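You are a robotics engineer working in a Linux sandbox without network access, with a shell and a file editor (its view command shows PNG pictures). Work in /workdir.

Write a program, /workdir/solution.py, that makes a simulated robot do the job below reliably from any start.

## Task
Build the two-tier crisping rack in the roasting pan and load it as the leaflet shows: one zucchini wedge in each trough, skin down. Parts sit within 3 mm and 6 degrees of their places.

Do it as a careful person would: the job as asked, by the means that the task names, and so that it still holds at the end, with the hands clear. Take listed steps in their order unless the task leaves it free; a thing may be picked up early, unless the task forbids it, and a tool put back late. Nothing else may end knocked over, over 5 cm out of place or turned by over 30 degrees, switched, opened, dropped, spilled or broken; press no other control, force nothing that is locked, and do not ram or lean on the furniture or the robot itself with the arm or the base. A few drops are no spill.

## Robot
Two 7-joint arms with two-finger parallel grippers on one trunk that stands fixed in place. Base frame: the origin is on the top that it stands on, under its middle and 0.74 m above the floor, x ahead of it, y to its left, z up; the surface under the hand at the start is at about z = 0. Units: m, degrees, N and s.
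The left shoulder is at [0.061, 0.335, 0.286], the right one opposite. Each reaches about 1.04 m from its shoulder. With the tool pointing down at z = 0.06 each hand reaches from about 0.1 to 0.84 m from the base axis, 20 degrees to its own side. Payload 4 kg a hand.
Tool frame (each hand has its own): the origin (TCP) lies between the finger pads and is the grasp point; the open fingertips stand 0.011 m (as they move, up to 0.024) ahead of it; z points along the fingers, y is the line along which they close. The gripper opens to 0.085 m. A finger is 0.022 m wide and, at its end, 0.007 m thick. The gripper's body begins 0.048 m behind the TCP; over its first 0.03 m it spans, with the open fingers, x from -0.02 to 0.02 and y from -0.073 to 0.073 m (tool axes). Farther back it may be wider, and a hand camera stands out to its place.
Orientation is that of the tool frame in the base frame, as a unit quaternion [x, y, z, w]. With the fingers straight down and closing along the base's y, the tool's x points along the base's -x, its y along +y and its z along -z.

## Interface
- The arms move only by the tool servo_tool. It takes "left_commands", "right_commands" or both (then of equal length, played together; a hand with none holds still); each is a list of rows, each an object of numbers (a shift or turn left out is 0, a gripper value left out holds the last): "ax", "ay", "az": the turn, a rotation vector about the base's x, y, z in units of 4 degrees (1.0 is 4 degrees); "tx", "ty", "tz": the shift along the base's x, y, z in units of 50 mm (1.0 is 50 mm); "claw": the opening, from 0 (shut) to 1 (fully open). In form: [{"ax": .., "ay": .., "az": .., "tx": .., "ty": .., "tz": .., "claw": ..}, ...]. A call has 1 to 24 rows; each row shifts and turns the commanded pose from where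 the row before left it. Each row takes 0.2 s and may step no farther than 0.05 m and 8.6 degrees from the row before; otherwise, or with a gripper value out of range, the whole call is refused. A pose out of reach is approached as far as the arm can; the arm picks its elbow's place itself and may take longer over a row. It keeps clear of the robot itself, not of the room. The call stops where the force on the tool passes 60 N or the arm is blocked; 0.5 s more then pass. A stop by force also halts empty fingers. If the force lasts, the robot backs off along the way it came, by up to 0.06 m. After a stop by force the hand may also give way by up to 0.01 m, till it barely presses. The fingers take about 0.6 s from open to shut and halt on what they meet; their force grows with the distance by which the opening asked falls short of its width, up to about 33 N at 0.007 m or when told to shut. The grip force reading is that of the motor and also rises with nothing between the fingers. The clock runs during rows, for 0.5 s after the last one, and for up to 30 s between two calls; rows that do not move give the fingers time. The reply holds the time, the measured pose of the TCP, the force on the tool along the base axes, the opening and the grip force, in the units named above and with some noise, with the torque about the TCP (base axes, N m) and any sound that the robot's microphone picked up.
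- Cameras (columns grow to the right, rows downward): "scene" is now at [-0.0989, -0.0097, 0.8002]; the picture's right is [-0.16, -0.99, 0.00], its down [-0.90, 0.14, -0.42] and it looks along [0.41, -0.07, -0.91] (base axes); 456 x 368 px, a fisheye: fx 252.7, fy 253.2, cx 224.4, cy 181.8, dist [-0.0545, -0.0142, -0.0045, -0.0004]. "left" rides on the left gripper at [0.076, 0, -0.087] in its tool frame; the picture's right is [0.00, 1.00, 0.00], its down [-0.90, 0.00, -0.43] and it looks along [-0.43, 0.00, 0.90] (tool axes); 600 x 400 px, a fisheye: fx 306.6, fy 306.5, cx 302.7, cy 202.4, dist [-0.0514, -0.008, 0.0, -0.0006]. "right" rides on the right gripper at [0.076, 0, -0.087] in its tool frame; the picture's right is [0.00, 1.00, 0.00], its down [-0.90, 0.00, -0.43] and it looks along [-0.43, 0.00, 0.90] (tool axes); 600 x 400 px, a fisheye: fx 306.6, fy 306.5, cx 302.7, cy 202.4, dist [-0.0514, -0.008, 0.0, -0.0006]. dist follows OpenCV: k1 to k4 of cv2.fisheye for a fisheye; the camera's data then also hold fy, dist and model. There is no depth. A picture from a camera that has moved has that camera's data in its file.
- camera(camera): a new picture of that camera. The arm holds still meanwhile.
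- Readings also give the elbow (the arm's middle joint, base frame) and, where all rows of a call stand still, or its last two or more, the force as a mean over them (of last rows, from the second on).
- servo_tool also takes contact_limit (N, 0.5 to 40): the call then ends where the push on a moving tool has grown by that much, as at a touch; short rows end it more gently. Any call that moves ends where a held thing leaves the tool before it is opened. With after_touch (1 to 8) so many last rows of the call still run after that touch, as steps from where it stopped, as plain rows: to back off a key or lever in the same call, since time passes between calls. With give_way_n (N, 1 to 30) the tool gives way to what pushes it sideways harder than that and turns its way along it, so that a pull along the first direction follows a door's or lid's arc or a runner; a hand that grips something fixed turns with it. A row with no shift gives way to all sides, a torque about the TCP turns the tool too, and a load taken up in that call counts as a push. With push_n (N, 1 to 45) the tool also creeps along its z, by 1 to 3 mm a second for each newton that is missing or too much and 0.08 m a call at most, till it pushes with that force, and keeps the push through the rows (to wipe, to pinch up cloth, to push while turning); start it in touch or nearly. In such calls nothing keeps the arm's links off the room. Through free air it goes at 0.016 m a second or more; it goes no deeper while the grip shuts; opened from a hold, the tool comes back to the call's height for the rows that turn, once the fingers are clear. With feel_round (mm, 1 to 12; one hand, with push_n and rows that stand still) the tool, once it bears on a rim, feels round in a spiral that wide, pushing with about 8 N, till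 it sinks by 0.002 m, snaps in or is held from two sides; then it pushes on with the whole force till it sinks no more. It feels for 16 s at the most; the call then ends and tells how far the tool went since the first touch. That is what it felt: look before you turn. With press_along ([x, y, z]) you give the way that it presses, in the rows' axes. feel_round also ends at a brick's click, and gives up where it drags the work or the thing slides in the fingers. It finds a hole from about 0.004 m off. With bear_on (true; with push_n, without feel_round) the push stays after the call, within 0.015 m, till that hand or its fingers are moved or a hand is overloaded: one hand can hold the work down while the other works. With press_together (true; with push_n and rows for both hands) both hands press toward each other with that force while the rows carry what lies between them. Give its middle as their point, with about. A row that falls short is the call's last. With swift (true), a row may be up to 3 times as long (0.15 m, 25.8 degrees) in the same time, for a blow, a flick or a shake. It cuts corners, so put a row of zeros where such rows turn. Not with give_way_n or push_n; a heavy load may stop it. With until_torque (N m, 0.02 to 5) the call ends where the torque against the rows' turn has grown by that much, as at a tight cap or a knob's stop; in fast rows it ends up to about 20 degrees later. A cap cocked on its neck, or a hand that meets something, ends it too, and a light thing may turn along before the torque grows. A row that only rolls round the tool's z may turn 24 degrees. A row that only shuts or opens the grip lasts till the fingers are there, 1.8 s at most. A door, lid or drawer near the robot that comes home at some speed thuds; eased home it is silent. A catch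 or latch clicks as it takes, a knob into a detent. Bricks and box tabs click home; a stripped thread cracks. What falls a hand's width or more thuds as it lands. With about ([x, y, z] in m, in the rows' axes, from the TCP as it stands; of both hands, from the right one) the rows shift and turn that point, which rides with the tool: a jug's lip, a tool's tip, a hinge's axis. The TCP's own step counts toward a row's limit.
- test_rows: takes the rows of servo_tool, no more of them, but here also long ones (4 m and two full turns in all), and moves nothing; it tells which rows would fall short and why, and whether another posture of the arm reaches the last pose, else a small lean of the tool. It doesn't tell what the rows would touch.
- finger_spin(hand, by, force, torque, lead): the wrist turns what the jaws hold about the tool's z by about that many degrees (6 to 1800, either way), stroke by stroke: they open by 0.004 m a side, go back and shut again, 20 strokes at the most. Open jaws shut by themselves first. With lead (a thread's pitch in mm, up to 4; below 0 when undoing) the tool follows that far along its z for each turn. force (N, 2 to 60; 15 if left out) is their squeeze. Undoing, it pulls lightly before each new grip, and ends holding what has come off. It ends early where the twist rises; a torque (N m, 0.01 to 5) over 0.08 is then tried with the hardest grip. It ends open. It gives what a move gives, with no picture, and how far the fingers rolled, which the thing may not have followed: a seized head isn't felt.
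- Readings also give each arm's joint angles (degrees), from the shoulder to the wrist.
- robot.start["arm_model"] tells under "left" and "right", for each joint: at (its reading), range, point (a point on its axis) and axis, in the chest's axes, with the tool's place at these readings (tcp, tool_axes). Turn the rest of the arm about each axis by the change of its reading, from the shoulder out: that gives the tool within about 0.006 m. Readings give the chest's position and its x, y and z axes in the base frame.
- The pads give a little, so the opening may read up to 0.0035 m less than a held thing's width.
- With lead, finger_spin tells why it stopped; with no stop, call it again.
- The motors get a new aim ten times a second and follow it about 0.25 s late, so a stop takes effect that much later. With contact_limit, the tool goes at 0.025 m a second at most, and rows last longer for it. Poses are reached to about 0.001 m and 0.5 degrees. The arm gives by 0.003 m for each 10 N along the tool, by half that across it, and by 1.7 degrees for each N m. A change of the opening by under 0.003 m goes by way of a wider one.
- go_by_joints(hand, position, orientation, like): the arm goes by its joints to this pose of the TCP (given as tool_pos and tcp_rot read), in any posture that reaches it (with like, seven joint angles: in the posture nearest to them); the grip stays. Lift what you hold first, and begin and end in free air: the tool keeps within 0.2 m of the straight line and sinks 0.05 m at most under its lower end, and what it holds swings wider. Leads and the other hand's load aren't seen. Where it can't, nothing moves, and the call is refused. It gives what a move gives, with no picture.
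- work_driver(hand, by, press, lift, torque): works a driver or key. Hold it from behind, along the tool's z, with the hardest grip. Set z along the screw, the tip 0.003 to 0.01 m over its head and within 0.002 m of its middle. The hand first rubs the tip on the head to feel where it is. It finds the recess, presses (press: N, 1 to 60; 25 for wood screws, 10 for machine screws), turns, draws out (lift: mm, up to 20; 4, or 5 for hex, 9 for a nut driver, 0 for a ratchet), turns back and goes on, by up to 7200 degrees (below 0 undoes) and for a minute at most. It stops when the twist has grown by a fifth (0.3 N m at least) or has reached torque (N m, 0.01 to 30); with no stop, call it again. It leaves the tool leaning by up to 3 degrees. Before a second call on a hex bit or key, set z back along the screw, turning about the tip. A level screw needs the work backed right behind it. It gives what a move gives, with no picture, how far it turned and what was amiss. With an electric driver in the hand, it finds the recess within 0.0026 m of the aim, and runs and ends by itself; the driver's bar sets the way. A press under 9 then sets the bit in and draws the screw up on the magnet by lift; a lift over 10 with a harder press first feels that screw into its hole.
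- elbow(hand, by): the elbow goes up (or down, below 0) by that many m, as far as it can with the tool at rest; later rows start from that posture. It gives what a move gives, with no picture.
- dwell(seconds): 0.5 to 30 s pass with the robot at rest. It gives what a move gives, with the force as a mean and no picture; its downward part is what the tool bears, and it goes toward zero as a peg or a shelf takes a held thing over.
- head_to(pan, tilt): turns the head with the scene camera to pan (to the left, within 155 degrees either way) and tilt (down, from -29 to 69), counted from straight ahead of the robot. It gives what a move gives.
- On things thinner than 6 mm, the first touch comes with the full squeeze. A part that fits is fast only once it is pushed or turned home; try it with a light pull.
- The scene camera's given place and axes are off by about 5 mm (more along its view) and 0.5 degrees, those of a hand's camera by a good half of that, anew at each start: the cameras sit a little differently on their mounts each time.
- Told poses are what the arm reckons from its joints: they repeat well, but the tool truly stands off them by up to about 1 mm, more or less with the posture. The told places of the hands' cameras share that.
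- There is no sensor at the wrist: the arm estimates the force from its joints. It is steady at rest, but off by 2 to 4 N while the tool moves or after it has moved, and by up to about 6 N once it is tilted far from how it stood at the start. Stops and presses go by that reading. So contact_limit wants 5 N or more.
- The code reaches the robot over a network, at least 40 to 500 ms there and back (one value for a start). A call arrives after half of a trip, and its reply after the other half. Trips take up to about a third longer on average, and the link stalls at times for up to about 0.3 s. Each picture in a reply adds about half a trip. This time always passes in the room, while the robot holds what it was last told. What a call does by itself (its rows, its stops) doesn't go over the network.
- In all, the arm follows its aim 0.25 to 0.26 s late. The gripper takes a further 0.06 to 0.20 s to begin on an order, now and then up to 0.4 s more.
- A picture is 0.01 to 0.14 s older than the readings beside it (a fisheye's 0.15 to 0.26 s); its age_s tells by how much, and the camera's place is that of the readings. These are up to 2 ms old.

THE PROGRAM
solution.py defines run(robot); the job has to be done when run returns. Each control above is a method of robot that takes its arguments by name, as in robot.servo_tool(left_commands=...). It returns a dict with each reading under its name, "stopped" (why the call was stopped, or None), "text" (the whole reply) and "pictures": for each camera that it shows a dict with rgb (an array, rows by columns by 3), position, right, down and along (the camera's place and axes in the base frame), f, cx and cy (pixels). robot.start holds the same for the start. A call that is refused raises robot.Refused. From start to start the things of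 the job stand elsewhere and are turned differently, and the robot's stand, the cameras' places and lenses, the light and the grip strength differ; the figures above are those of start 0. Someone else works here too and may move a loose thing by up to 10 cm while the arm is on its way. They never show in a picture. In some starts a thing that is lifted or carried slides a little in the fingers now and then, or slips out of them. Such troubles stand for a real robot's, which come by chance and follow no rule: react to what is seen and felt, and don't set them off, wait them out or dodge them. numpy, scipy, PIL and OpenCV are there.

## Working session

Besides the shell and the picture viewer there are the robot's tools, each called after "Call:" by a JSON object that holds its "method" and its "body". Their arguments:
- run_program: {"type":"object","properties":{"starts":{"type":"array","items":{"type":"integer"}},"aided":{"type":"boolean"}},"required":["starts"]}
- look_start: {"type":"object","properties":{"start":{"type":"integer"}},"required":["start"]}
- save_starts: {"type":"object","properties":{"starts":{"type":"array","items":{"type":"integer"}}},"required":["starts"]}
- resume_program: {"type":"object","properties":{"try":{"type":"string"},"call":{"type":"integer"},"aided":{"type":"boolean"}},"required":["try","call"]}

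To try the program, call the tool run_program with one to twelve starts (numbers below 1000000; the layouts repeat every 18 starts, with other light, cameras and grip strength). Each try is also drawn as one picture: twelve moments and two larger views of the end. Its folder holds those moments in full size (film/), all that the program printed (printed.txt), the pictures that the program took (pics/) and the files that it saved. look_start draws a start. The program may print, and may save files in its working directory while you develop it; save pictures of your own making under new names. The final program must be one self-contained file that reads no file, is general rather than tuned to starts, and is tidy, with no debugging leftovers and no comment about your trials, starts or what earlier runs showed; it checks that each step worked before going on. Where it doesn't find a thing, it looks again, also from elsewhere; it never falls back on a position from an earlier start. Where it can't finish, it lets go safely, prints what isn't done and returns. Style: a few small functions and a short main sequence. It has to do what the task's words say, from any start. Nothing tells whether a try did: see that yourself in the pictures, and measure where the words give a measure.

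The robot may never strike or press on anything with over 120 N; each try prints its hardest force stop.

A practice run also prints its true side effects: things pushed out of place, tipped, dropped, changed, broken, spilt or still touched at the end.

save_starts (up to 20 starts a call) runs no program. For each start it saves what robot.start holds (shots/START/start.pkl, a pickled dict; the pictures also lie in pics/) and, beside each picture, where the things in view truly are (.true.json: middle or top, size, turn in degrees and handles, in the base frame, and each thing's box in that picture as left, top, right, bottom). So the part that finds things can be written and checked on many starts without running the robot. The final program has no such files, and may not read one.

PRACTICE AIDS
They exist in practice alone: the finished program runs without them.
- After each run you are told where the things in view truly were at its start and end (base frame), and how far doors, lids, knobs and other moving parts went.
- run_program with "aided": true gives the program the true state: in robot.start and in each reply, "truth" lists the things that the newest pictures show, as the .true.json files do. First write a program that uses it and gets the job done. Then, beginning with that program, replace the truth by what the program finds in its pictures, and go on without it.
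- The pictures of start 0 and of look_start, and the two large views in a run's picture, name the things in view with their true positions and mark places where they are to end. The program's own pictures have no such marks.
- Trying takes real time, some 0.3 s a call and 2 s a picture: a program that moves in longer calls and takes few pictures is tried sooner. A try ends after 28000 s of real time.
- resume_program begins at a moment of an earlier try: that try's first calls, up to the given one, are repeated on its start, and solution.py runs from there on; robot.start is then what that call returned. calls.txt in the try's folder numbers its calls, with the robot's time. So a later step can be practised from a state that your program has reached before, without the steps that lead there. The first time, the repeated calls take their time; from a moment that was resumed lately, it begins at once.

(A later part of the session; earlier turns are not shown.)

View /workdir/runs/022_start5/strip.png

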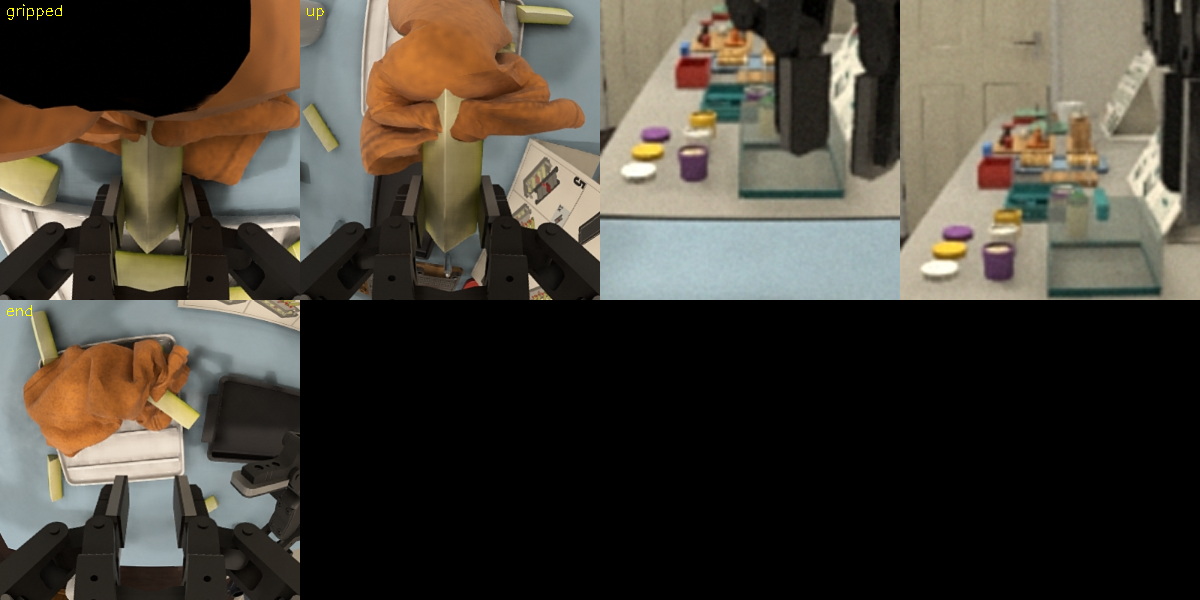

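```bash
cd /workdir; cat mk.sh; cat src/a_geom.py src/b_view.py src/c_models.py
```

```text
#!/bin/bash
cd /workdir; cat src/[a-z]_*.py > solution.py; [ "$1" = final ] || cat dbg_tail.py $1 >> solution.py; python3 -c "import ast;ast.parse(open('solution.py').read())" && wc -l solution.py
"""Builds the two-tier crisping rack in the roasting pan and loads it with zucchini wedges."""
from collections import namedtuple
from copy import copy
from functools import lru_cache, partial
from itertools import islice, product

import cv2
import numpy as np
from scipy.spatial.distance import cdist
from scipy.spatial.transform import Rotation

# ---------------------------------------------------------------- poses (4 x 4, m, degrees)

X, Y, Z = np.eye(3)
SIGNS = (-1, 1)


def turn(vector):
    return cv2.Rodrigues(np.asarray(vector, float))[0]


def rot(axis, degrees):
    return turn(axis * np.radians(degrees))


def pose(R=np.eye(3), p=(0, 0, 0)):
    T = np.eye(4)
    T[:3, :3], T[:3, 3] = R, p
    return T


def shift(x=0, y=0, z=0):
    return pose(p=(x, y, z))


def upright(p, yaw):
    return pose(rot(Z, yaw), p)


def apply(T, points):
    return np.asarray(points, float) @ T[:3, :3].T + T[:3, 3]


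def inv(T):
    return np.linalg.inv(T)


def yaw_of(T):
    return np.degrees(np.arctan2(T[1, 0], T[0, 0]))


def tilt_of(T):
    """The angle between a frame's z axis and the vertical line."""
    return np.degrees(np.arccos(min(abs(T[2, 2]), 1)))


def rotation_between(A, B):
    return np.degrees(Rotation.from_matrix(B[:3, :3] @ A[:3, :3].T).as_rotvec())


def angle_between(A, B):
    return np.degrees(np.arccos(np.clip(((A[:3, :3] * B[:3, :3]).sum() - 1) / 2, -1, 1)))


def between(A, B, share):
    return pose(turn(np.radians(rotation_between(A, B)) * share) @ A[:3, :3], A[:3, 3] + (B - A)[:3, 3] * share)


def at_height(T, z):
    return shift(z=z - T[2, 3]) @ T


def apart(A, B):
    return np.linalg.norm(A[:2, 3] - B[:2, 3])


def unit(v):
    return v / (np.linalg.norm(v, axis=-1, keepdims=True) + 1e-12)


def chain(a, b, radius, count):
    """Balls (x, y, z, radius) in a row from a to b."""
    return np.c_[np.linspace(a, b, count), np.full(count, radius)]


def moved(T, balls):
    return np.c_[apply(T, balls[:, :3]), balls[:, 3]]


def lowest(balls):
    return (balls[:, 2] - balls[:, 3]).min()


def clearance(balls, others, rise=0.0):
    """The least gap between two sets of balls while the first is raised by up to rise."""
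    others = others[((others[:, :2] > balls[:, :2].min(0) - 0.12) & (others[:, :2] < balls[:, :2].max(0) + 0.12)).all(1)]
    above = np.maximum(abs(balls[:, 2, None] + rise / 2 - others[:, 2]) - rise / 2, 0)
    gaps = np.sqrt(cdist(balls[:, :2], others[:, :2], "sqeuclidean") + above ** 2) - balls[:, 3, None] - others[:, 3]
    return gaps.min(initial=0.1)


# ---------------------------------------------------------------- the robot's body

SIDE = {"left": 1, "right": -1}
UPPER_ARM, FOREARM, WRIST_TO_TCP = 0.4208, 0.3143, 0.3095
FULL_OPENING = 0.085
HAND_CAMERA = np.array([0.076, 0, -0.087])
MAST = np.r_[chain((0, 0, 0), (0, 0, 0.11), 0.047, 6), chain((0, 0, 0.14), (-0.1, 0, 0.8), 0.04, 20)]


def shoulder(hand):
    return np.array([0.06, 0.33 * SIDE[hand], 0.286])


def arm_base(hand):
    return chain(shoulder(hand) * [1, 1, 0], shoulder(hand), 0.05, 12)


def solve_arm(hand, tool):
    """Swing, lift, bend and three wrist angles of the elbow-up posture."""
    d = tool[:3, 3] - WRIST_TO_TCP * tool[:3, 2] - shoulder(hand)
    bend = np.arccos(np.clip((d @ d - UPPER_ARM ** 2 - FOREARM ** 2) / (2 * UPPER_ARM * FOREARM), -1, 1))
    lift = np.arctan2(np.hypot(*d[:2]), d[2]) - np.arctan2(FOREARM * np.sin(bend), UPPER_ARM + FOREARM * np.cos(bend))
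    swing = np.arctan2(d[1], d[0])
    M = (turn(Z * swing) @ turn(Y * (lift + bend))).T @ tool[:3, :3] * [-1, -1, 1]
    wrist = np.arctan2(M[1, 2], M[0, 2]), np.arccos(np.clip(M[2, 2], -1, 1)), np.arctan2(M[2, 1], -M[2, 0])
    return np.degrees([swing, lift, bend, *wrist])


def arm_at(hand, q):
    """The tool's pose and balls along both links for these angles."""
    upper = rot(Z, q[0]) @ rot(Y, q[1])
    fore = upper @ rot(Y, q[2])
    R = fore @ rot(Z, q[3]) @ rot(Y, q[4]) @ rot(Z, q[5] + 180)
    elbow = shoulder(hand) + UPPER_ARM * upper[:, 2]
    wrist = elbow + FOREARM * fore[:, 2]
    links = np.r_[chain(shoulder(hand), elbow, 0.058, 9)[1:], chain(elbow, wrist, 0.05, 8)]
    return pose(R, wrist + WRIST_TO_TCP * R[:, 2]), links


def joint_margin(q):
    return np.minimum(q - (-120, -45, 14, -110, 12, -162), (120, 105, 143, 110, 112, 162) - q).min()


def overhead(hand, T, z):
    """The pose raised to this height and drawn toward the shoulder as far as the arm's reach needs."""
    T = at_height(T, z)
    d = apply(T, -WRIST_TO_TCP * Z) - shoulder(hand)
    return shift(*unit(d[:2]) * min(np.sqrt(0.725 ** 2 - d[2] ** 2) - np.hypot(*d[:2]), 0)) @ T


def pointing_down(p, yaw, lean=0):
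    """A tool pose; at yaw 0 the camera is on the far side, and a lean above 0 lowers it."""
    return pose(rot(Z, yaw) @ rot(Y, lean) @ np.diag([1.0, -1, -1]), p)


def fingertip(opening):
    """How far the fingertips stand ahead of the TCP."""
    return np.sqrt(0.0575 ** 2 - (opening / 2 - 0.0057) ** 2) - 0.033


@lru_cache
def finger_balls(opening):
    y, z = opening / 2, fingertip(opening)
    return np.vstack([chain((-0.0075, s * (y + 0.0035), z - 0.0035), (0.0075, s * (y + 0.0035), z - 0.0035), 0.0035, 4)
                      for s in SIGNS] +
                     [chain((x, s * (y + 0.0065), z - 0.0125), (x, s * (y + 0.0065), z - 0.035), 0.0068, 4)
                      for s in SIGNS for x in (-0.0055, 0.0055)])


@lru_cache
def hand_balls(opening):
    """The linkage, the gripper's body, the camera and the wrist, in the tool frame."""
    y, z = opening / 2, fingertip(opening)
    balls = [chain((0, 0, -0.085), (0, 0, -0.28), 0.044, 8), chain((-0.04, 0, -0.085), (-0.04, 0, -0.11), 0.02, 2),
             chain((0.04, 0, -0.112), (0.08, 0, -0.098), 0.02, 3), chain((0.055, -0.035, -0.16), (0.055, 0.035, -0.16), 0.022, 4)]
    for s, x in product(SIGNS, (-0.009, 0.009)):
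        balls += [chain((x, s * (y + 0.025), z - 0.051), (x, s * 0.062, z - 0.095), 0.008, 6),
                  chain((x * 1.3, s * (y + 0.008), z - 0.044), (x * 1.3, s * 0.0132, -0.077), 0.008, 6)]
    return np.vstack(balls)


# ---------------------------------------------------------------- pictures and model fitting

def camera_pose(picture):
    axes = np.array([picture[k] for k in ("right", "down", "along")]).T
    return pose(Rotation.from_matrix(axes).as_matrix(), picture["position"])


class View:
    """One fisheye picture with its camera's pose, its colour channels and a mask of the usable pixels."""

    def __init__(self, picture, camera, gain=1.0):
        self.camera = camera
        self.focal, self.centre = np.array([picture["f"], picture["fy"]]), np.array([picture["cx"], picture["cy"]])
        self.lens = np.r_[np.array(picture["dist"])[::-1], 1]
        self.colour = cv2.GaussianBlur(np.float32(picture["rgb"] * gain), (0, 0), 0.7)
        r, g, b = cv2.split(self.colour)
        self.grey = (r + g + b) / 3
        self.green = 2 * g - r - b
        self.red = 100 * (r - g) / (r + g + 10)
        self.blue = 100 * (b - r) / (b + r + 10)
        self.tint = np.minimum(abs(self.blue), 25)
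        height, width = g.shape
        self.clear = np.zeros(g.shape, np.float32)
        cv2.circle(self.clear, (width // 2, height // 2), int(0.49 * width), 1, -1)
        self.clear[:3] = self.clear[-3:] = 0

    def hide(self, balls):
        local = apply(inv(self.camera), balls[:, :3])
        distance = np.linalg.norm(local, axis=1)
        ahead = (local[:, 2] > 0.2 * distance) & (distance > 2 * balls[:, 3])
        for (u, v), radius in zip(self.project(balls[ahead, :3]), self.focal[0] * (balls[:, 3] / distance)[ahead]):
            cv2.circle(self.clear, (int(u), int(v)), int(radius) + 5, 0, -1)

    def without(self, things):
        """The same view with these things masked."""
        view = copy(self)
        view.clear = self.clear.copy()
        for thing in things:
            balls = thing.balls()
            outline = self.project(balls[:, None, :3] + balls[:, None, 3:] * np.r_[np.eye(3), -np.eye(3)])
            cv2.fillConvexPoly(view.clear, cv2.convexHull(np.int32(outline.reshape(-1, 2))), 0)
        return view

    def project(self, points):
        local = (points - self.camera[:3, 3]) @ self.camera[:3, :3]
        off = np.hypot(local[..., 0], local[..., 1]) + 1e-12
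        angle = np.minimum(np.arctan2(off, local[..., 2]), 1.4)
        return local[..., :2] * (angle * np.polyval(self.lens, angle ** 2) / off)[..., None] * self.focal + self.centre


def sample(image, uv):
    return cv2.remap(image, uv.astype(np.float32), None, cv2.INTER_LINEAR)


def line(a, b, outward, count):
    """Edge points as rows of place, tangent and outward direction."""
    a, b = np.array(a, float), np.array(b, float)
    places = a + np.outer((np.arange(count) + 0.5) / count, b - a)
    return np.c_[places, np.tile(np.r_[unit(b - a), outward], (count, 1))]


def ring(centre, radius, count, start=0, end=360):
    a = np.radians(start + (end - start) * (np.arange(count) + 0.5) / count)
    outward = np.c_[np.cos(a), np.sin(a), 0 * a]
    return np.c_[centre + radius * outward, np.cross(Z, outward), outward]


def find_edges(view, model, T, reach):
    """Looks across each model edge, reach pixels either way, for the picture's edge."""
    edges = model.edges(apply(inv(T), view.camera[:3, 3]))
    uv = view.project(apply(T, edges[:, :3]))
    seen = sample(view.clear, uv[None])[0] > 0.99
    if seen.sum() < 4:
        return None
    edges, uv = edges[seen], uv[seen]
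    along, outward = (view.project(apply(T, edges[:, :3] + 1e-4 * edges[:, k:k + 3])) - uv for k in (3, 6))
    along = unit(along)
    normal = along[:, ::-1] * [1, -1]
    normal *= np.where((normal * outward).sum(1) < 0, -1, 1)[:, None]
    steps = np.arange(-reach - 1, reach + 1.1, 0.5)
    grid = uv[:, None] + steps[:, None] * normal[:, None]
    profile = sum(sample(getattr(view, model.channel), grid + k * along[:, None]) for k in (-1.2, 0, 1.2)) / 3
    slope = profile[:, 2:] - profile[:, :-2]
    strength = np.linalg.norm(slope, axis=2) if slope.ndim == 3 else model.sign * slope
    before, here, after = strength[:, :-2], strength[:, 1:-1], strength[:, 2:]
    merit = np.sqrt(np.maximum(here, 0)) * (here >= before) * (here > after) * np.exp(-0.5 * (steps[2:-2] / reach) ** 2)
    best = np.arange(len(uv)), merit.argmax(1)
    offset = steps[2:-2][best[1]] + 0.25 * (before - after)[best] / np.minimum((before - 2 * here + after)[best], -1e-6)
    weight = np.clip(here[best] / model.contrast - 0.5, 0, 1) * (merit[best] > 0)
    return edges[:, :3], normal, np.where(weight > 0, offset, 0), weight


def nudge(step):
    return pose(turn(step[3:]), step[:3])


def fit(views, model, T, freedom, reaches=(12, 8, 5, 3, 2, 2)):
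    """Refines a pose by the edges in these views; returns it with the share of edges that agree.

    freedom: how far the first guess may be off, along (m) and about (degrees) the model's own axes."""
    scale = np.r_[freedom[:3], np.radians(freedom[3:])]
    total, share = np.zeros(6), 0.0
    for reach in reaches:
        rows = []
        for view in views:
            found = find_edges(view, model, T, reach)
            if found is not None:
                points, normal, offset, weight = found
                across = [(view.project(apply(T @ nudge(step), points)) * normal).sum(1) for step in 1e-5 * np.eye(7, 6)]
                rows.append(np.c_[(np.array(across[:6]) - across[6]).T * scale / 1e-5, offset, weight])
        if sum(map(len, rows)) < 12:
            return T, 0.0
        J, offset, weight = np.split(np.vstack(rows), (6, 7), axis=1)
        step = np.zeros((6, 1))
        for width in (1, 0.5, 0.3, 0.25):
            w = 0.5 * weight / (1 + ((offset - J @ step) / (width * reach)) ** 2) ** 2
            step = np.linalg.solve(J.T @ (w * J) + np.eye(6), J.T @ (w * offset) - total[:, None])
        total += step[:, 0]
        T = T @ nudge(step[:, 0] * scale)
        share = float(np.mean(weight * (abs(offset - J @ step) < 1)))
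    return T, share


# ---------------------------------------------------------------- the things, each in its own frame

Model = namedtuple("Model", "edges channel sign contrast blur name freedom balls", defaults=[0.001, None, None, None])

PAN_FLOOR = 0.004
TRAY_HEIGHT = 0.016
HANDLE_TOP = 0.048
SOCKETS = [(x, y) for x in (-0.048, 0.048) for y in (-0.12, 0.12)]
TROUGHS = (-0.036, 0.036, -0.087, 0.087)
TROUGH_FLOOR, TROUGH_DEPTH = 0.0075, 0.0055
POST_BODY, POST_LENGTH, POST_RADIUS = 0.046, 0.074, 0.0095
WEDGE_LENGTH, WEDGE_RADIUS, WEDGE_HALF_ANGLE = 0.0995, 0.029, 32.2
LEAFLET_TOP = np.array([0.125, 0, 0.265])


def pad_edges(eye):
    """The outline of the open finger pads, in the tool's axes and counted from the hand camera."""
    edges = []
    for s in SIGNS:
        edges += [line((-0.0109, s * 0.0427, -0.018), (-0.0109, s * 0.0427, 0.007), -s * Y, 16),
                  line((-0.007, s * 0.0427, 0.0112), (0.007, s * 0.0427, 0.0112), -s * Y, 10),
                  line((0.0087, s * 0.0437, 0.0112), (0.0087, s * 0.0482, 0.0112), Z, 6),
                  line((0.0109, s * 0.0492, 0.003), (0.0109, s * 0.0492, 0.007), s * Y, 4)]
    return np.vstack(edges) - np.r_[HAND_CAMERA, np.zeros(6)]


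def pan_edges(eye):
    """The rim's outline where it hides the wall; the origin is under the pan's middle, y runs along it."""
    edges = []
    for s in SIGNS:
        edges += [line((s * 0.0755, -0.13, 0.023), (s * 0.0755, 0.13, 0.023), s * X, 30),
                  line((-0.036, s * 0.158, 0.023), (0.036, s * 0.158, 0.023), s * Y, 10)]
        edges += [line((k * 0.046, s * 0.144, 0.023), (k * 0.064, s * 0.144, 0.023), s * Y, 4) for k in SIGNS]
    edges = np.vstack(edges)
    return edges[((eye - edges[:, :3]) * edges[:, 6:]).sum(1) < 0.15 * eye[2]]


def tray_edges(eye):
    """The bright tops of sockets and rails; the origin is under the tray's middle, y runs along it."""
    edges = [ring((x, y, TRAY_HEIGHT), radius, 16) for x, y in SOCKETS for radius in (-0.008, 0.011)]
    for s, (x, outward) in product(SIGNS, ((0.057, -X), (0.063, X))):
        edges.append(line((s * x, -0.105, TRAY_HEIGHT), (s * x, 0.105, TRAY_HEIGHT), s * outward, 16))
    return np.vstack(edges)


def handle_edges(eye):
    """The outline of a tray's red handle, in the tray's frame."""
    edges = []
    for s in SIGNS:
        z = HANDLE_TOP if s * eye[1] < 0.006 else 0.014
        edges.append(line((-0.02, s * 0.006, z), (0.02, s * 0.006, z), s * Y, 12))
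        x, z = (0.026, 0.0445) if s * eye[0] < 0.04 else (0.031, 0.014)
        edges.append(line((s * x, -0.005, z), (s * x, 0.005, z), s * X, 6))
    return np.vstack(edges)


def post_edges(eye):
    """What shows of a post's outline and shoulders; the origin is its middle, z runs along it."""
    facing, bearing = np.sign(eye[2]) or 1, np.degrees(np.arctan2(eye[1], eye[0]))
    shoulder, tip = facing * Z * POST_BODY / 2, facing * Z * POST_LENGTH / 2
    edges = [ring(shoulder, POST_RADIUS, 24), ring(tip, 0.0035, 8), ring(-shoulder, POST_RADIUS, 6, bearing - 70, bearing + 70)]
    for s, (radius, start, end, count) in product(SIGNS, ((POST_RADIUS, -0.02, 0.02, 12), (0.0055, 0.025, 0.033, 3),
                                                           (0.0055, -0.033, -0.025, 3))):
        if np.hypot(*eye[:2]) > 0.2 * abs(eye[2]):
            side = rot(Z, bearing + s * np.degrees(np.arccos(radius / np.hypot(*eye[:2])))) @ X
            edges.append(line(radius * side + start * Z, radius * side + end * Z, side, count))
    edges = np.vstack(edges)
    rays = edges[:, None, :3] + unit(eye - edges[:, :3])[:, None] * np.arange(0.001, 0.07, 0.002)[:, None]
    radius = np.select([abs(rays[..., 2]) < POST_BODY / 2, abs(rays[..., 2]) < POST_LENGTH / 2], [POST_RADIUS, 0.0055])
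    return edges[(np.hypot(rays[..., 0], rays[..., 1]) > radius - 0.0003).all(1)]


def shine_edges(eye):
    """The grey stripe that a lying post mirrors upward."""
    return np.vstack([line((0, s * 0.007, -0.023), (0, s * 0.007, 0.023), s * Y, 14) for s in SIGNS] +
                     [line((0, s * 0.004, k * 0.025), (0, s * 0.003, k * 0.036), s * Y, 4) for s in SIGNS for k in SIGNS] +
                     [line((0, -0.003, k * 0.037), (0, 0.003, k * 0.037), k * Z, 3) for k in SIGNS])


def wedge_edges(eye, half_angle=WEDGE_HALF_ANGLE):
    """A wedge's outline; the origin is under its middle when the skin is down, x runs along it."""
    a = np.radians(np.linspace(-half_angle, half_angle, 5))
    corners = np.r_[WEDGE_RADIUS * np.c_[0 * a, np.sin(a), 1 - np.cos(a)], [WEDGE_RADIUS * Z]]
    following, half = np.roll(corners, -1, axis=0), X * WEDGE_LENGTH / 2
    normals = unit(np.cross(following - corners, X))
    facing = ((eye - corners) * normals).sum(1) > 0
    edges = []
    for k, (corner, after) in enumerate(zip(corners, following)):
        if facing[k] != facing[k - 1]:
            edges.append(line(corner - half, corner + half, unit(normals[k] + normals[k - 1]), 24))
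        for s in SIGNS:
            if facing[k] != (s * eye[0] > half[0]):
                edges.append(line(corner + s * half, after + s * half, unit(normals[k] + s * X), 2 if k < 4 else 6))
    return np.vstack(edges)


def platter_edges(eye):
    """The outline of the platter that the wedges are served on; its ribs run along y."""
    return np.vstack([line((s * 0.128, -0.1, 0.014), (s * 0.128, 0.1, 0.014), s * X, 30) for s in SIGNS] +
                     [line((-0.112, s * 0.116, 0.014), (0.112, s * 0.116, 0.014), s * Y, 30) for s in SIGNS])


def leaflet_edges(eye):
    """The foot of the standing leaflet; the origin is its middle, and the leaflet leans toward x."""
    return np.vstack([line(-0.205 * Y, 0.205 * Y, -unit(LEAFLET_TOP), 40)] +
                     [line(s * 0.21 * Y, s * 0.21 * Y + LEAFLET_TOP / 3, s * Y, 10) for s in SIGNS])


def frame_balls(x, y, top, radius):
    """Balls round a rectangle's edge, inside these half sizes."""
    corners = np.array([(1, 1), (-1, 1), (-1, -1), (1, -1), (1, 1)]) * (x - radius, y - radius)
    return np.vstack([chain((*a, top - radius), (*b, top - radius), radius, int(np.hypot(*(b - a)) / radius / 1.4))
                      for a, b in zip(corners, corners[1:])])


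PADS = Model(pad_edges, "grey", 1, 3)
HANDLE = Model(handle_edges, "red", -1, 3, 0.0015)
CAP = Model(lambda eye: ring(Z * POST_BODY / 2, POST_RADIUS, 24), "tint", 1, 2, 0.0015)
SHINE = Model(shine_edges, "tint", 1, 2, 0.0015)
PAN = Model(pan_edges, "blue", 1, 2, 0.003, "roasting pan", (0.004, 0.004, 0.0005, 0.05, 0.05, 2),
            np.vstack([frame_balls(0.0755, 0.144, 0.024, 0.004)] +
                      [chain((-0.036, s * 0.152, 0.018), (0.036, s * 0.152, 0.018), 0.006, 9) for s in SIGNS]))
TRAY = Model(tray_edges, "grey", -1, 3, 0.001, "tray", (0.003, 0.003, 0.002, 0.5, 0.5, 2),
             np.r_[frame_balls(0.064, 0.131, TRAY_HEIGHT, 0.004), chain((-0.023, 0, 0.042), (0.023, 0, 0.042), 0.006, 7)])
POST = Model(post_edges, "colour", 0, 3, 0.001, "post", (0.003, 0.003, 0.002, 2, 2, 0.01),
             np.r_[chain(-0.016 * Z, 0.016 * Z, POST_RADIUS, 5), chain(-0.0315 * Z, 0.0315 * Z, 0.0055, 2)])
WEDGE = Model(wedge_edges, "green", -1, 5, 0.0025, "wedge", (0.005, 0.004, 0.005, 6, 8, 5),
              np.vstack([chain((-0.04, 0, 0.01), (0.04, 0, 0.01), 0.01, 9)] +
                        [chain((-0.047, y, z), (0.047, y, z), 0.003, 16) for y, z in ((-0.012, 0.005), (0.012, 0.005), (0, 0.025))]))
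SHADED_WEDGE = WEDGE._replace(edges=partial(wedge_edges, half_angle=31.3))  # between the fingers it looks narrower
PLATTER = Model(platter_edges, "tint", 1, 2, 0.003, "platter", (0.004, 0.004, 0.0005, 0.05, 0.05, 2),
                np.vstack([frame_balls(0.128, 0.116, 0.015, 0.003)] +
                          [chain((x, -0.11, 0.011), (x, 0.11, 0.011), 0.002, 56) for x in (-0.09, -0.03, 0.03, 0.09)]))
LEAFLET = Model(leaflet_edges, "tint", 1, 2, 0.003, "leaflet", (0.005, 0.02, 0.0005, 0.05, 0.05, 2),
                np.vstack([chain((0.012, y, 0), LEAFLET_TOP + (0.012, y, -0.006), 0.012, 18) for y in np.linspace(-0.2, 0.2, 22)]))
```

```bash
cd /workdir; cat src/d_find.py src/e_scene.py
```

```text
# ---------------------------------------------------------------- finding things

MAT_COLOUR = np.array([115, 145, 165])


def calibrate(pictures, mount):
    """A hand camera's true mount, from its own finger pads, and its colour gain, from the mat."""
    views = [View(picture, mount) for picture in pictures]
    colours, blue = (np.concatenate([getattr(v, k)[(v.clear > 0) & (v.grey > 50)] for v in views]) for k in ("colour", "blue"))
    gain = MAT_COLOUR / np.median(colours[blue > np.percentile(blue, 92) - 5], axis=0)
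    view = View({**pictures[0], "rgb": np.max([picture["rgb"] for picture in pictures], axis=0)}, mount, gain)
    grey, view.grey = view.grey, np.minimum(view.grey, 90)
    pads, _ = fit([view], PADS, pose(p=HAND_CAMERA), [0.004] * 3 + [0.3] * 3, (20, 14, 10, 6, 4))
    view.grey = grey
    pads, share = fit([view], PADS, pads, [0.004] * 3 + [0.2] * 3, (3, 2, 2))
    return pose(p=HAND_CAMERA) @ inv(pads) @ mount, gain, share


def plane(area, z, cell):
    """A grid of points at one height over an area (lowest and highest x, y)."""
    xs, ys = (np.arange(low, high, cell) for low, high in np.transpose(area))
    return np.stack(np.broadcast_arrays(xs[:, None], ys[None], float(z)), -1)


def direction(x, y, sign):
    """An edge's direction as a complex number; without a sign, opposite directions count alike."""
    return (x + 1j * y) ** (1 if sign else 2)


def edge_map(views, model, points, cell):
    """The edge directions that the views agree on at these points."""
    total, count = np.zeros(points.shape[:2], np.complex64), np.full(points.shape[:2], 0.5, np.float32)
    for view in views:
        uv, ray = view.project(points), view.camera[:3, 3] - points
        weight = np.clip(4 * ray[..., 2] / np.linalg.norm(ray, axis=2) - 2.2, 0, 1) * (sample(view.clear, uv) > 0.99)
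        image = cv2.GaussianBlur(sample(getattr(view, model.channel), uv), (0, 0), model.blur / cell)
        slope = direction(*np.gradient(np.atleast_3d(image), axis=(0, 1)), model.sign).sum(2)
        total, count = total + weight * slope / (abs(slope) + direction(model.contrast, 0, model.sign).real), count + weight
    return (model.sign or 1) * total / count


def search(views, model, area, poses, count):
    """The best few matches for the model's outline from above, anywhere in the area, in one of these poses."""
    cell, maps, scores = 1.5 * model.blur, {}, []
    for T in poses:
        edges = model.edges(apply(inv(T), (0, 0, 10)))
        places, outward = apply(T, edges[:, :3]), unit(edges[:, 6:] @ T[:2, :3].T)
        z = round(np.median(places[:, 2]), 3)
        points = plane(area, z, cell)
        if z not in maps:
            maps[z] = edge_map(views, model, points, cell)
        cells = np.int32(np.round(places[:, :2] / cell))
        middle = abs(cells).max()
        kernel = np.zeros((2 * middle + 1,) * 2, complex)
        np.add.at(kernel, tuple((cells + middle).T), direction(*outward.T, model.sign) / len(cells))
        scores.append(sum(cv2.filter2D(np.float32(part(maps[z])), -1, part(kernel).copy(), borderType=cv2.BORDER_CONSTANT)
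                          for part in (np.real, np.imag)))
    best, which = np.max(scores, axis=0), np.argmax(scores, axis=0)
    found = []
    for _ in range(count):
        i, j = np.unravel_index(best.argmax(), best.shape)
        found.append((shift(*points[i, j, :2]) @ poses[which[i, j]], float(best[i, j])))
        cv2.circle(best, (int(j), int(i)), int(0.018 / cell), -1, -1)
    return found


class Thing:
    """A thing on the mat; with a base (another thing or an arm) it moves along with that."""

    def __init__(self, model, T, share=0.0):
        self.model, self.local, self.share, self.base = model, T, share, None

    @property
    def pose(self):
        return self.base.pose @ self.local if self.base else self.local

    def put(self, T, base):
        self.base, self.local = base, inv(base.pose) @ T if base else T

    def balls(self):
        return moved(self.pose, self.model.balls)

    def overlaps(self, others):
        return any(clearance(self.balls(), other.balls()) < -0.005 for other in others)


def refine(views, model, T, freedom):
    """Fits to all views and closely to the last; where that agrees poorly, also from poses round T."""
    def attempt(start):
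        return fit(views[-1:], model, fit(views, model, start, freedom)[0], (0.0005,) * 3 + (0.1,) * 3, (2, 2))

    best = attempt(T)
    if best[1] < 0.7:
        loose = np.diag(np.r_[freedom[:3], np.radians(freedom[3:])])[np.array(freedom) > [0.001] * 3 + [1] * 3]
        other = max((attempt(T @ nudge(k * axis)) for axis in loose for k in (-2, 2, -4.5, 4.5)), key=lambda found: found[1])
        if other[1] > best[1] + 0.15:
            return other
    return best


def find(views, model, area, poses, count, marker=None):
    """Likely things of one model; a marker is a part of it that is easier to search for."""
    found = []
    for T, _ in search(views, marker or model, area, poses, count):
        near = sorted(views, key=lambda view: apart(view.camera, T))[:7]
        if marker is HANDLE:
            T, _ = fit(near, HANDLE, T, (0.003, 0.003, 0.004, 0.05, 0.05, 3), (5, 3, 2))
        for reaches in ((9, 6, 4), (5, 3, 2, 2)):
            T, share = fit(near, model, T, model.freedom, reaches)
        found.append(Thing(model, T, share))
    return found


def resting(heights, step, span=180, tipped=np.eye(4)):
    return [upright(Z * z, yaw) @ tipped for z in heights for yaw in range(-span // 2, span // 2, step)]


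def find_parts(views, model, area):
    """Likely trays, posts or wedges, in every way that they can lie."""
    if model is TRAY:
        return [tray for z in (0.008, 0.035, 0.066) for tray in find(views, TRAY, area, resting([z], 5), 6, HANDLE)]
    if model is POST:
        return (find(views, POST, area, [shift(z=0.037), shift(z=0.049)], 20, CAP) +
                find(views, POST, area, resting((0.0095, 0.022, 0.042), 8, tipped=pose(rot(Y, 90))), 20, SHINE))
    on_side = pose(rot(X, 90 + WEDGE_HALF_ANGLE)) @ shift(z=-WEDGE_RADIUS)
    return (find(views, WEDGE, area, resting((0.002, 0.016, 0.076), 10), 22) +
            find(views, WEDGE, area, resting((0.002, 0.016, 0.076), 10, 360, shift(y=-0.0145) @ on_side), 16))


def patches(views, area, channel, least):
    """Grid points where most views from above show this much of a colour, each with its distance from the patch's edge."""
    points = plane(area, 0.005, 0.004)
    votes = np.zeros(points.shape[:2])
    for view in views:
        uv = view.project(points)
        usable = (sample(view.clear, uv) > 0.99) & (unit(view.camera[:3, 3] - points)[..., 2] > 0.75)
        votes += usable * np.where(sample(getattr(view, channel), uv) > least, 1, -2)
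    mask = np.pad(cv2.morphologyEx(np.uint8(votes > 0), cv2.MORPH_OPEN, np.ones((6, 6), np.uint8)), 1)
    points[..., 2] = 0.004 * cv2.distanceTransform(mask, cv2.DIST_L2, 3)[1:-1, 1:-1]
    return points[::2, ::2][points[::2, ::2, 2] > 0]


def find_cloth(views, area):
    """Balls over heaps of cloth and other reddish clutter, taken to rise from their edges."""
    x, y, inside = patches(views, area, "red", 16).T
    return np.c_[x, y, np.minimum(1.1 * inside - 0.008, 0.105), np.full(len(x), 0.005)]


def find_mat(picture):
    """The y of the mat's right and left edge, from the head camera's picture of the strip round the robot."""
    view = View(picture, camera_pose(picture))
    points = plane([(-0.06, -1.2), (0.06, 1.2)], 0, 0.004)
    uv = view.project(points)
    blue = sample(cv2.GaussianBlur(view.blue, (0, 0), 1), uv)
    seen = (sample(view.clear, uv) > 0.99) & (sample(view.colour, uv)[..., 2] > 40)
    mat = cv2.morphologyEx(np.uint8(seen & (blue > np.percentile(blue[seen], 80) - 7)), cv2.MORPH_OPEN, np.ones((7, 7)))
    ys = points[0, mat.any(0), 1]
    return ys.min(), ys.max()
```

```bash
cd /workdir; cat src/f_arm.py src/g_plan.py
```

```text
# ---------------------------------------------------------------- the arms

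TRAVEL_HEIGHT = 0.23


class Trouble(Exception):
    """A step did not go as planned."""


def steps(start, end, length=0.03, angle=6):
    """Poses on the straight way from start to end."""
    count = 1 + int(max(np.linalg.norm((end - start)[:3, 3]) / length, angle_between(start, end) / angle))
    return [between(start, end, (k + 1) / count) for k in range(count)]


class Arm:
    def __init__(self, robot, hand):
        self.robot, self.hand = robot, hand
        self.read(robot.start)
        self.taken = None  # the part in the fingers, the pose it had and the tool's pose then
        self.mount, self.gain = inv(self.pose) @ camera_pose(robot.start["pictures"][hand]), None

    def read(self, reply):
        self.pose = pose(Rotation.from_quat(reply[self.hand + "_tcp_rot"]).as_matrix(), reply[self.hand + "_tool_pos"])
        self.opening, self.stopped = min(reply[self.hand + "_grip_width"], FULL_OPENING), reply.get("stopped")

    def balls(self):
        return np.r_[moved(self.pose, hand_balls(FULL_OPENING)), arm_at(self.hand, solve_arm(self.hand, self.pose))[1]]

    def rows(self, path):
        return [dict(zip(("tx", "ty", "tz", "ax", "ay", "az"), np.r_[(b - a)[:3, 3] / 0.05, rotation_between(a, b) / 4].tolist()))
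                for a, b in zip([self.pose] + path, path)]

    def servo(self, rows, **options):
        for k in range(0, len(rows), 24):
            self.read(self.robot.servo_tool(**{self.hand + "_commands": rows[k:k + 24]}, **options))
            if self.stopped:
                break

    def check_at(self, T, tolerance):
        if self.stopped or np.linalg.norm((self.pose - T)[:3, 3]) > tolerance:
            raise Trouble(f"the {self.hand} hand did not get there: {self.stopped or 'it fell short'}")

    def slide(self, T, length=0.03):
        """Moves the tool along a straight line."""
        self.servo(self.rows(steps(self.pose, T, length)))
        self.check_at(T, 0.006)

    def sweep(self, T):
        """Moves the tool in an arc that keeps the arm's posture, without dipping."""
        a, b = solve_arm(self.hand, self.pose), solve_arm(self.hand, T)
        shares = np.linspace(0, 1, 2 + int(max(abs(b - a).max() / 3, apart(self.pose, T) / 0.025)))[1:]
        path = [at_height(arm_at(self.hand, a + (b - a) * k)[0], between(self.pose, T, k)[2, 3]) for k in shares[:-1]] + [T]
        self.servo(self.rows([step for p, q in zip([self.pose] + path, path) for step in steps(p, q, 0.04, 8)]))
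        self.check_at(T, 0.01)

    def go(self, T):
        """Moves by the joints to a pose in free air and takes the elbow-up posture there."""
        q, s = solve_arm(self.hand, T).tolist(), SIDE[self.hand]
        try:
            self.read(self.robot.go_by_joints(hand=self.hand, position=T[:3, 3].tolist(),
                                              orientation=Rotation.from_matrix(T[:3, :3]).as_quat().tolist(),
                                              like=[-s * q[0], q[1], 0, q[2], s * q[3], q[4], s * q[5]]))
        except self.robot.Refused:
            self.sweep(T)
        self.check_at(T, 0.01)

    def rise(self, z=TRAVEL_HEIGHT):
        """Lifts the tool to this height, at first straight up."""
        if self.pose[2, 3] < z - 0.01:
            clear = shift(z=min(0.05, z - self.pose[2, 3])) @ self.pose
            top = overhead(self.hand, self.pose, z)
            self.servo(self.rows(steps(self.pose, clear, 0.012) + steps(clear, top)))
            self.check_at(top, 0.02)

    def lower(self, T, beyond):
        """Moves down to T and a little beyond, gently at the end, unless it touches; returns how far above T it ended."""
        near = between(T, self.pose, 0.007 / max(self.pose[2, 3] - T[2, 3], 0.007))
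        for end, length in ((near, 0.005), (shift(z=-beyond) @ T, 0.0015)):
            self.servo(self.rows(steps(self.pose, end, length)), contact_limit=6)
            if self.stopped:
                break
        return self.pose[2, 3] - T[2, 3]

    def grip(self, opening):
        self.servo([{"claw": opening / FULL_OPENING}, {}])

    def snap(self):
        self.read(self.robot.dwell(seconds=0.5))
        return self.robot.camera(camera=self.hand)["pictures"][self.hand], self.pose, self.opening

    def view(self, picture, tool, opening):
        view = View(picture, tool @ self.mount, self.gain)
        view.hide(moved(tool, np.r_[finger_balls(opening), hand_balls(opening)]))
        view.clear[int(0.91 * len(view.clear)):] = 0
        return view

    def look(self):
        return self.view(*self.snap())

    def tour(self, poses):
        """Views from all these poses; the first tour also calibrates the camera."""
        shots = []
        self.rise()
        self.grip(FULL_OPENING)
        for T in (T for T in poses if joint_margin(solve_arm(self.hand, T)) > 0):
            self.go(T)
            shots.append(self.snap())
        if self.gain is None:
            self.mount, self.gain, _ = calibrate([picture for picture, _, _ in shots], self.mount)
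        return [self.view(*shot) for shot in shots]


# ---------------------------------------------------------------- choosing hand, part and grip

Grip = namedtuple("Grip", "width opening squeeze release hover")
Move = namedtuple("Move", "cost arm part turned grasp seat placed")
Shove = namedtuple("Shove", "cost arm part grip grasp way")

GRIPS = {"tray": Grip(0.012, 0.022, 0, 0.018, 0.05),
         "post": Grip(0.019, 0.028, 0, 0.027, 0.07),
         "wedge": Grip(0.031, 0.036, 0.0262, 0.033, 0.055)}
NO_MOVE = Move(np.inf, *[None] * 6)


def fixed_grip(opening):
    return Grip(opening, opening, opening, opening, 0.055)


def cheapest(options):
    return min(options, key=lambda option: option[0])


def symmetries(model):
    """The turns that leave a part as it is."""
    if model is POST:
        return [pose(rot(X, flip) @ rot(Z, yaw)) for flip in (0, 180) for yaw in range(0, 360, 30)]
    return [pose(rot(Z, yaw)) for yaw in (0, 180)]


def tips_at(point, width, lean, deeper):
    """The tool pose whose fingertips reach this much deeper than the point."""
    return pointing_down(point, 0, lean) @ shift(z=deeper - fingertip(width))


def down_to(depth, lean):
    """How deep leaning fingertips go for their lower corners to reach this depth."""
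    return (depth - 0.01 * abs(np.sin(np.radians(lean)))) / np.cos(np.radians(lean))


def grasps(model):
    """Tool poses in the part's frame, each with a cost for being less than ideal."""
    width = GRIPS[model.name].width
    if model is TRAY:
        return [(tips_at((0, 0, 0.036), width, lean, 0.012), (lean / 25) ** 2) for lean in (0, -10, 10, -20, 20)]
    if model is WEDGE:
        return [(tips_at((x, 0, 0), width, lean, down_to(0, lean)), (x / 0.04) ** 2 + (x / 0.035) ** 4 + (lean / 14) ** 2)
                for x in np.arange(-0.04, 0.041, 0.01) for lean in (0, -7, 7, -14, 14, -21, 21)]
    return ([(tips_at((0, 0, 0.003), width, lean, 0.015), (lean / 45) ** 2) for lean in (0, -15, 15, -30, 30)] +
            [(tips_at((0, 0, 0), width, s * (90 - lean), down_to(0.0075, lean)), 1.5) for s in SIGNS for lean in (45, 32, 0)])


def wedge_touches(x, z, opening):
    """Tool poses that bring the fingertips to this point over a wedge's middle line."""
    return [upright((x, 0, z), yaw) @ tips_at((0, 0, 0), opening, lean, down_to(0, lean))
            for yaw in (0, 180) for lean in ((0, -10, 10, -20, 20, -30, 30) if x == 0 else (0,))]


def squared(thing):
    """A part's pose as it rests: not under the table, and a post upright or with its y axis level."""
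    T = shift(z=max(0, -0.001 - lowest(thing.balls()))) @ thing.pose
    if thing.model is POST and tilt_of(T) < 30:
        return upright(T[:3, 3], 0)
    if thing.model is POST:
        across = unit(np.cross(Z, T[:3, 2]))
        return pose(np.c_[np.cross(across, T[:3, 2]), across, T[:3, 2]], T[:3, 3])
    return T


def effort(cell, arm, tool, opening, obstacles, slack=0.0):
    """A cost for bringing the tool down to this pose, infinite where it can't be done."""
    if tool[2, 2] > -0.45:
        return np.inf
    q = solve_arm(arm.hand, tool)
    margin = min(joint_margin(q), joint_margin(solve_arm(arm.hand, shift(z=0.06) @ tool))) + 700 * slack
    if margin < 0:
        return np.inf
    fingers, hand = moved(tool, finger_balls(opening)), moved(tool, hand_balls(opening))
    links = arm_at(arm.hand, q)[1]
    body = np.r_[hand, links]
    finger_gap = clearance(fingers, obstacles, 0.1) + slack
    body_gap = slack + min(clearance(body, obstacles, 0.1), clearance(hand, np.r_[arm_base(arm.hand), links[:7]]),
                           lowest(hand) - 0.02, (body[:, 1] - body[:, 3]).min() - cell.right_edge - 0.01)
    if finger_gap < -0.001 or body_gap < 0.001 or lowest(fingers) < -0.005:
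        return np.inf
    return (3 * np.exp(-finger_gap / 0.002) + 3 * np.exp(-body_gap / 0.008) + 2 * np.exp(-margin / 5) +
            0.3 * (q[5] / 160) ** 2 + 0.3 * (tilt_of(tool) / 45) ** 2)


def best_pick(cell, arm, part, grasp, obstacles, like):
    """The cost and the part's turned pose for the easiest way to take it with this grasp."""
    options = [(np.inf, None)]
    for T in (squared(part) @ S for S in symmetries(part.model)):
        tool = T @ grasp
        change = 0 if like is None else angle_between(like, tool)
        if change < 35:
            failures = sum(apart(tool, failed) < 0.012 and angle_between(tool, failed) < 25 for failed in cell.failed_picks)
            cost = effort(cell, arm, tool, GRIPS[part.model.name].opening, obstacles, 0 if like is None else 0.001)
            options.append((cost + 2 * failures + change / 30, T))
    return cheapest(options)


def best_place(cell, arm, seats, grasp, obstacles, slack=0.0):
    """The cost, the seat and the part's turn for the easiest way to set it down with this grasp."""
    model = seats[0].model
    return cheapest((effort(cell, arm, seat.tool(S @ grasp), GRIPS[model.name].release, obstacles, slack) + 0.01 * k, seat, S)
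                    for k, seat in enumerate(seats) for S in symmetries(model))


def plan(cell, arms, parts, seats, like=None):
    """The easiest move of one of these parts to one of these seats; with like, the tool is turned about like that."""
    best = NO_MOVE
    for arm in arms:
        round_seats = cell.obstacles(arm, parts if len(parts) == 1 else [])
        round_parts = [cell.obstacles(arm, [part]) for part in parts]
        for grasp, penalty in sorted(grasps(seats[0].model), key=lambda option: option[1]):
            if penalty < best.cost:
                place_cost, seat, placed = best_place(cell, arm, seats, grasp, round_seats)
                for part, obstacles in zip(parts, round_parts):
                    if penalty + place_cost < best.cost:
                        pick_cost, turned = best_pick(cell, arm, part, grasp, obstacles, like)
                        if penalty + place_cost + pick_cost < best.cost:
                            best = Move(penalty + place_cost + pick_cost, arm, part, turned, grasp, seat, placed)
    return best


def plan_detour(cell, part, seats):
    """A move to a bare spot of the mat; with seats, to one from which the part can then be brought there."""
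    for spot in cell.bare_spots(part):
        move = plan(cell, cell.arms, [part], [spot])
        if move.arm and (not seats or plan(cell, cell.arms, [Thing(part.model, spot.pose)], seats).cost < 6):
            return move
    return NO_MOVE


def plan_shove(cell, part, grip, tools, way):
    """The easiest way to slide a part where it lies; the tool poses and the way are in the part's frame."""
    start = squared(part)
    return cheapest(Shove(sum(effort(cell, arm, T @ tool, grip.opening, obstacles) for T in (start, start @ way)) / 4,
                          arm, part, grip, tool, way)
                    for arm in cell.arms for obstacles in [cell.obstacles(arm, [part])] for tool in tools)


def plan_freeing(cell, part, seats):
    """The best small sideways shove of a hemmed-in wedge, with the cost of then taking it included."""
    start, local, options = squared(part), part.local, [NO_MOVE]
    others = np.vstack([cell.cloth] + [thing.balls() for thing in cell.things if thing is not part])
    least = min(clearance(moved(start, WEDGE.balls), others), 0.002) - 0.0005
    for y, yaw in product((-0.03, -0.019, -0.012, -0.006, 0.006, 0.012, 0.019, 0.03), (0, -12, 12)):
        way = upright((0, y, 0), yaw)
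        if all(clearance(moved(T, WEDGE.balls), others) > least for T in steps(start, start @ way, 0.005)):
            shove = plan_shove(cell, part, fixed_grip(0.016), wedge_touches(0, 0.014, 0.016), way)
            part.local = start @ way
            then = plan(cell, cell.arms, [part], seats[:1])
            part.local = local
            options.append(shove._replace(cost=1 + shove.cost + 20 * abs(y) + abs(yaw) / 25 + then.cost))
    return cheapest(options)


def plan_next(cell, seats):
    """What to do next toward filling these seats; a part that has strayed into the pan goes first."""
    model = seats[0].model
    strays = [part for part in cell.loose() if cell.over_pan(part)]
    parts = [max(strays, key=lambda part: part.pose[2, 3])] if strays else [p for p in cell.loose() if p.model is model]
    if not parts:
        raise Trouble(f"no loose {model.name} was found")
    if len(strays) > 1 or parts[0].model is not model:
        return plan_detour(cell, parts[0], None)
    options = [plan(cell, cell.arms, parts, seats)]
    if model is WEDGE and options[0].cost > 4.5:
        options += [plan_freeing(cell, part, seats) for part in parts]
    if cheapest(options).cost == np.inf:
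        options += [plan_detour(cell, part, seats) for part in parts]
    return cheapest(options)


def plan_correction(cell, seat):
    """A shove that brings a seated tray or wedge nearer to its place, where one can."""
    way = inv(seat.error())
    x, y, z = way[:3, 3]
    if seat.model is TRAY and abs(z) < 0.003:
        tools = [S @ grasps(TRAY)[0][0] for S in symmetries(TRAY)]
        return plan_shove(cell, seat.part, GRIPS["tray"], tools, upright((x, y, 0), yaw_of(way)))
    if seat.model is WEDGE and abs(x) > 0.0015:
        behind = wedge_touches(-np.sign(x) * (WEDGE_LENGTH / 2 + 0.015), 0.016, 0)
        return plan_shove(cell, seat.part, fixed_grip(0), behind, shift(x + np.sign(x) * 0.004))
    if seat.model is WEDGE:
        return plan_shove(cell, seat.part, fixed_grip(0.023), [way @ tool for tool in wedge_touches(0, 0.009, 0.023)], np.eye(4))
    return NO_MOVE
```

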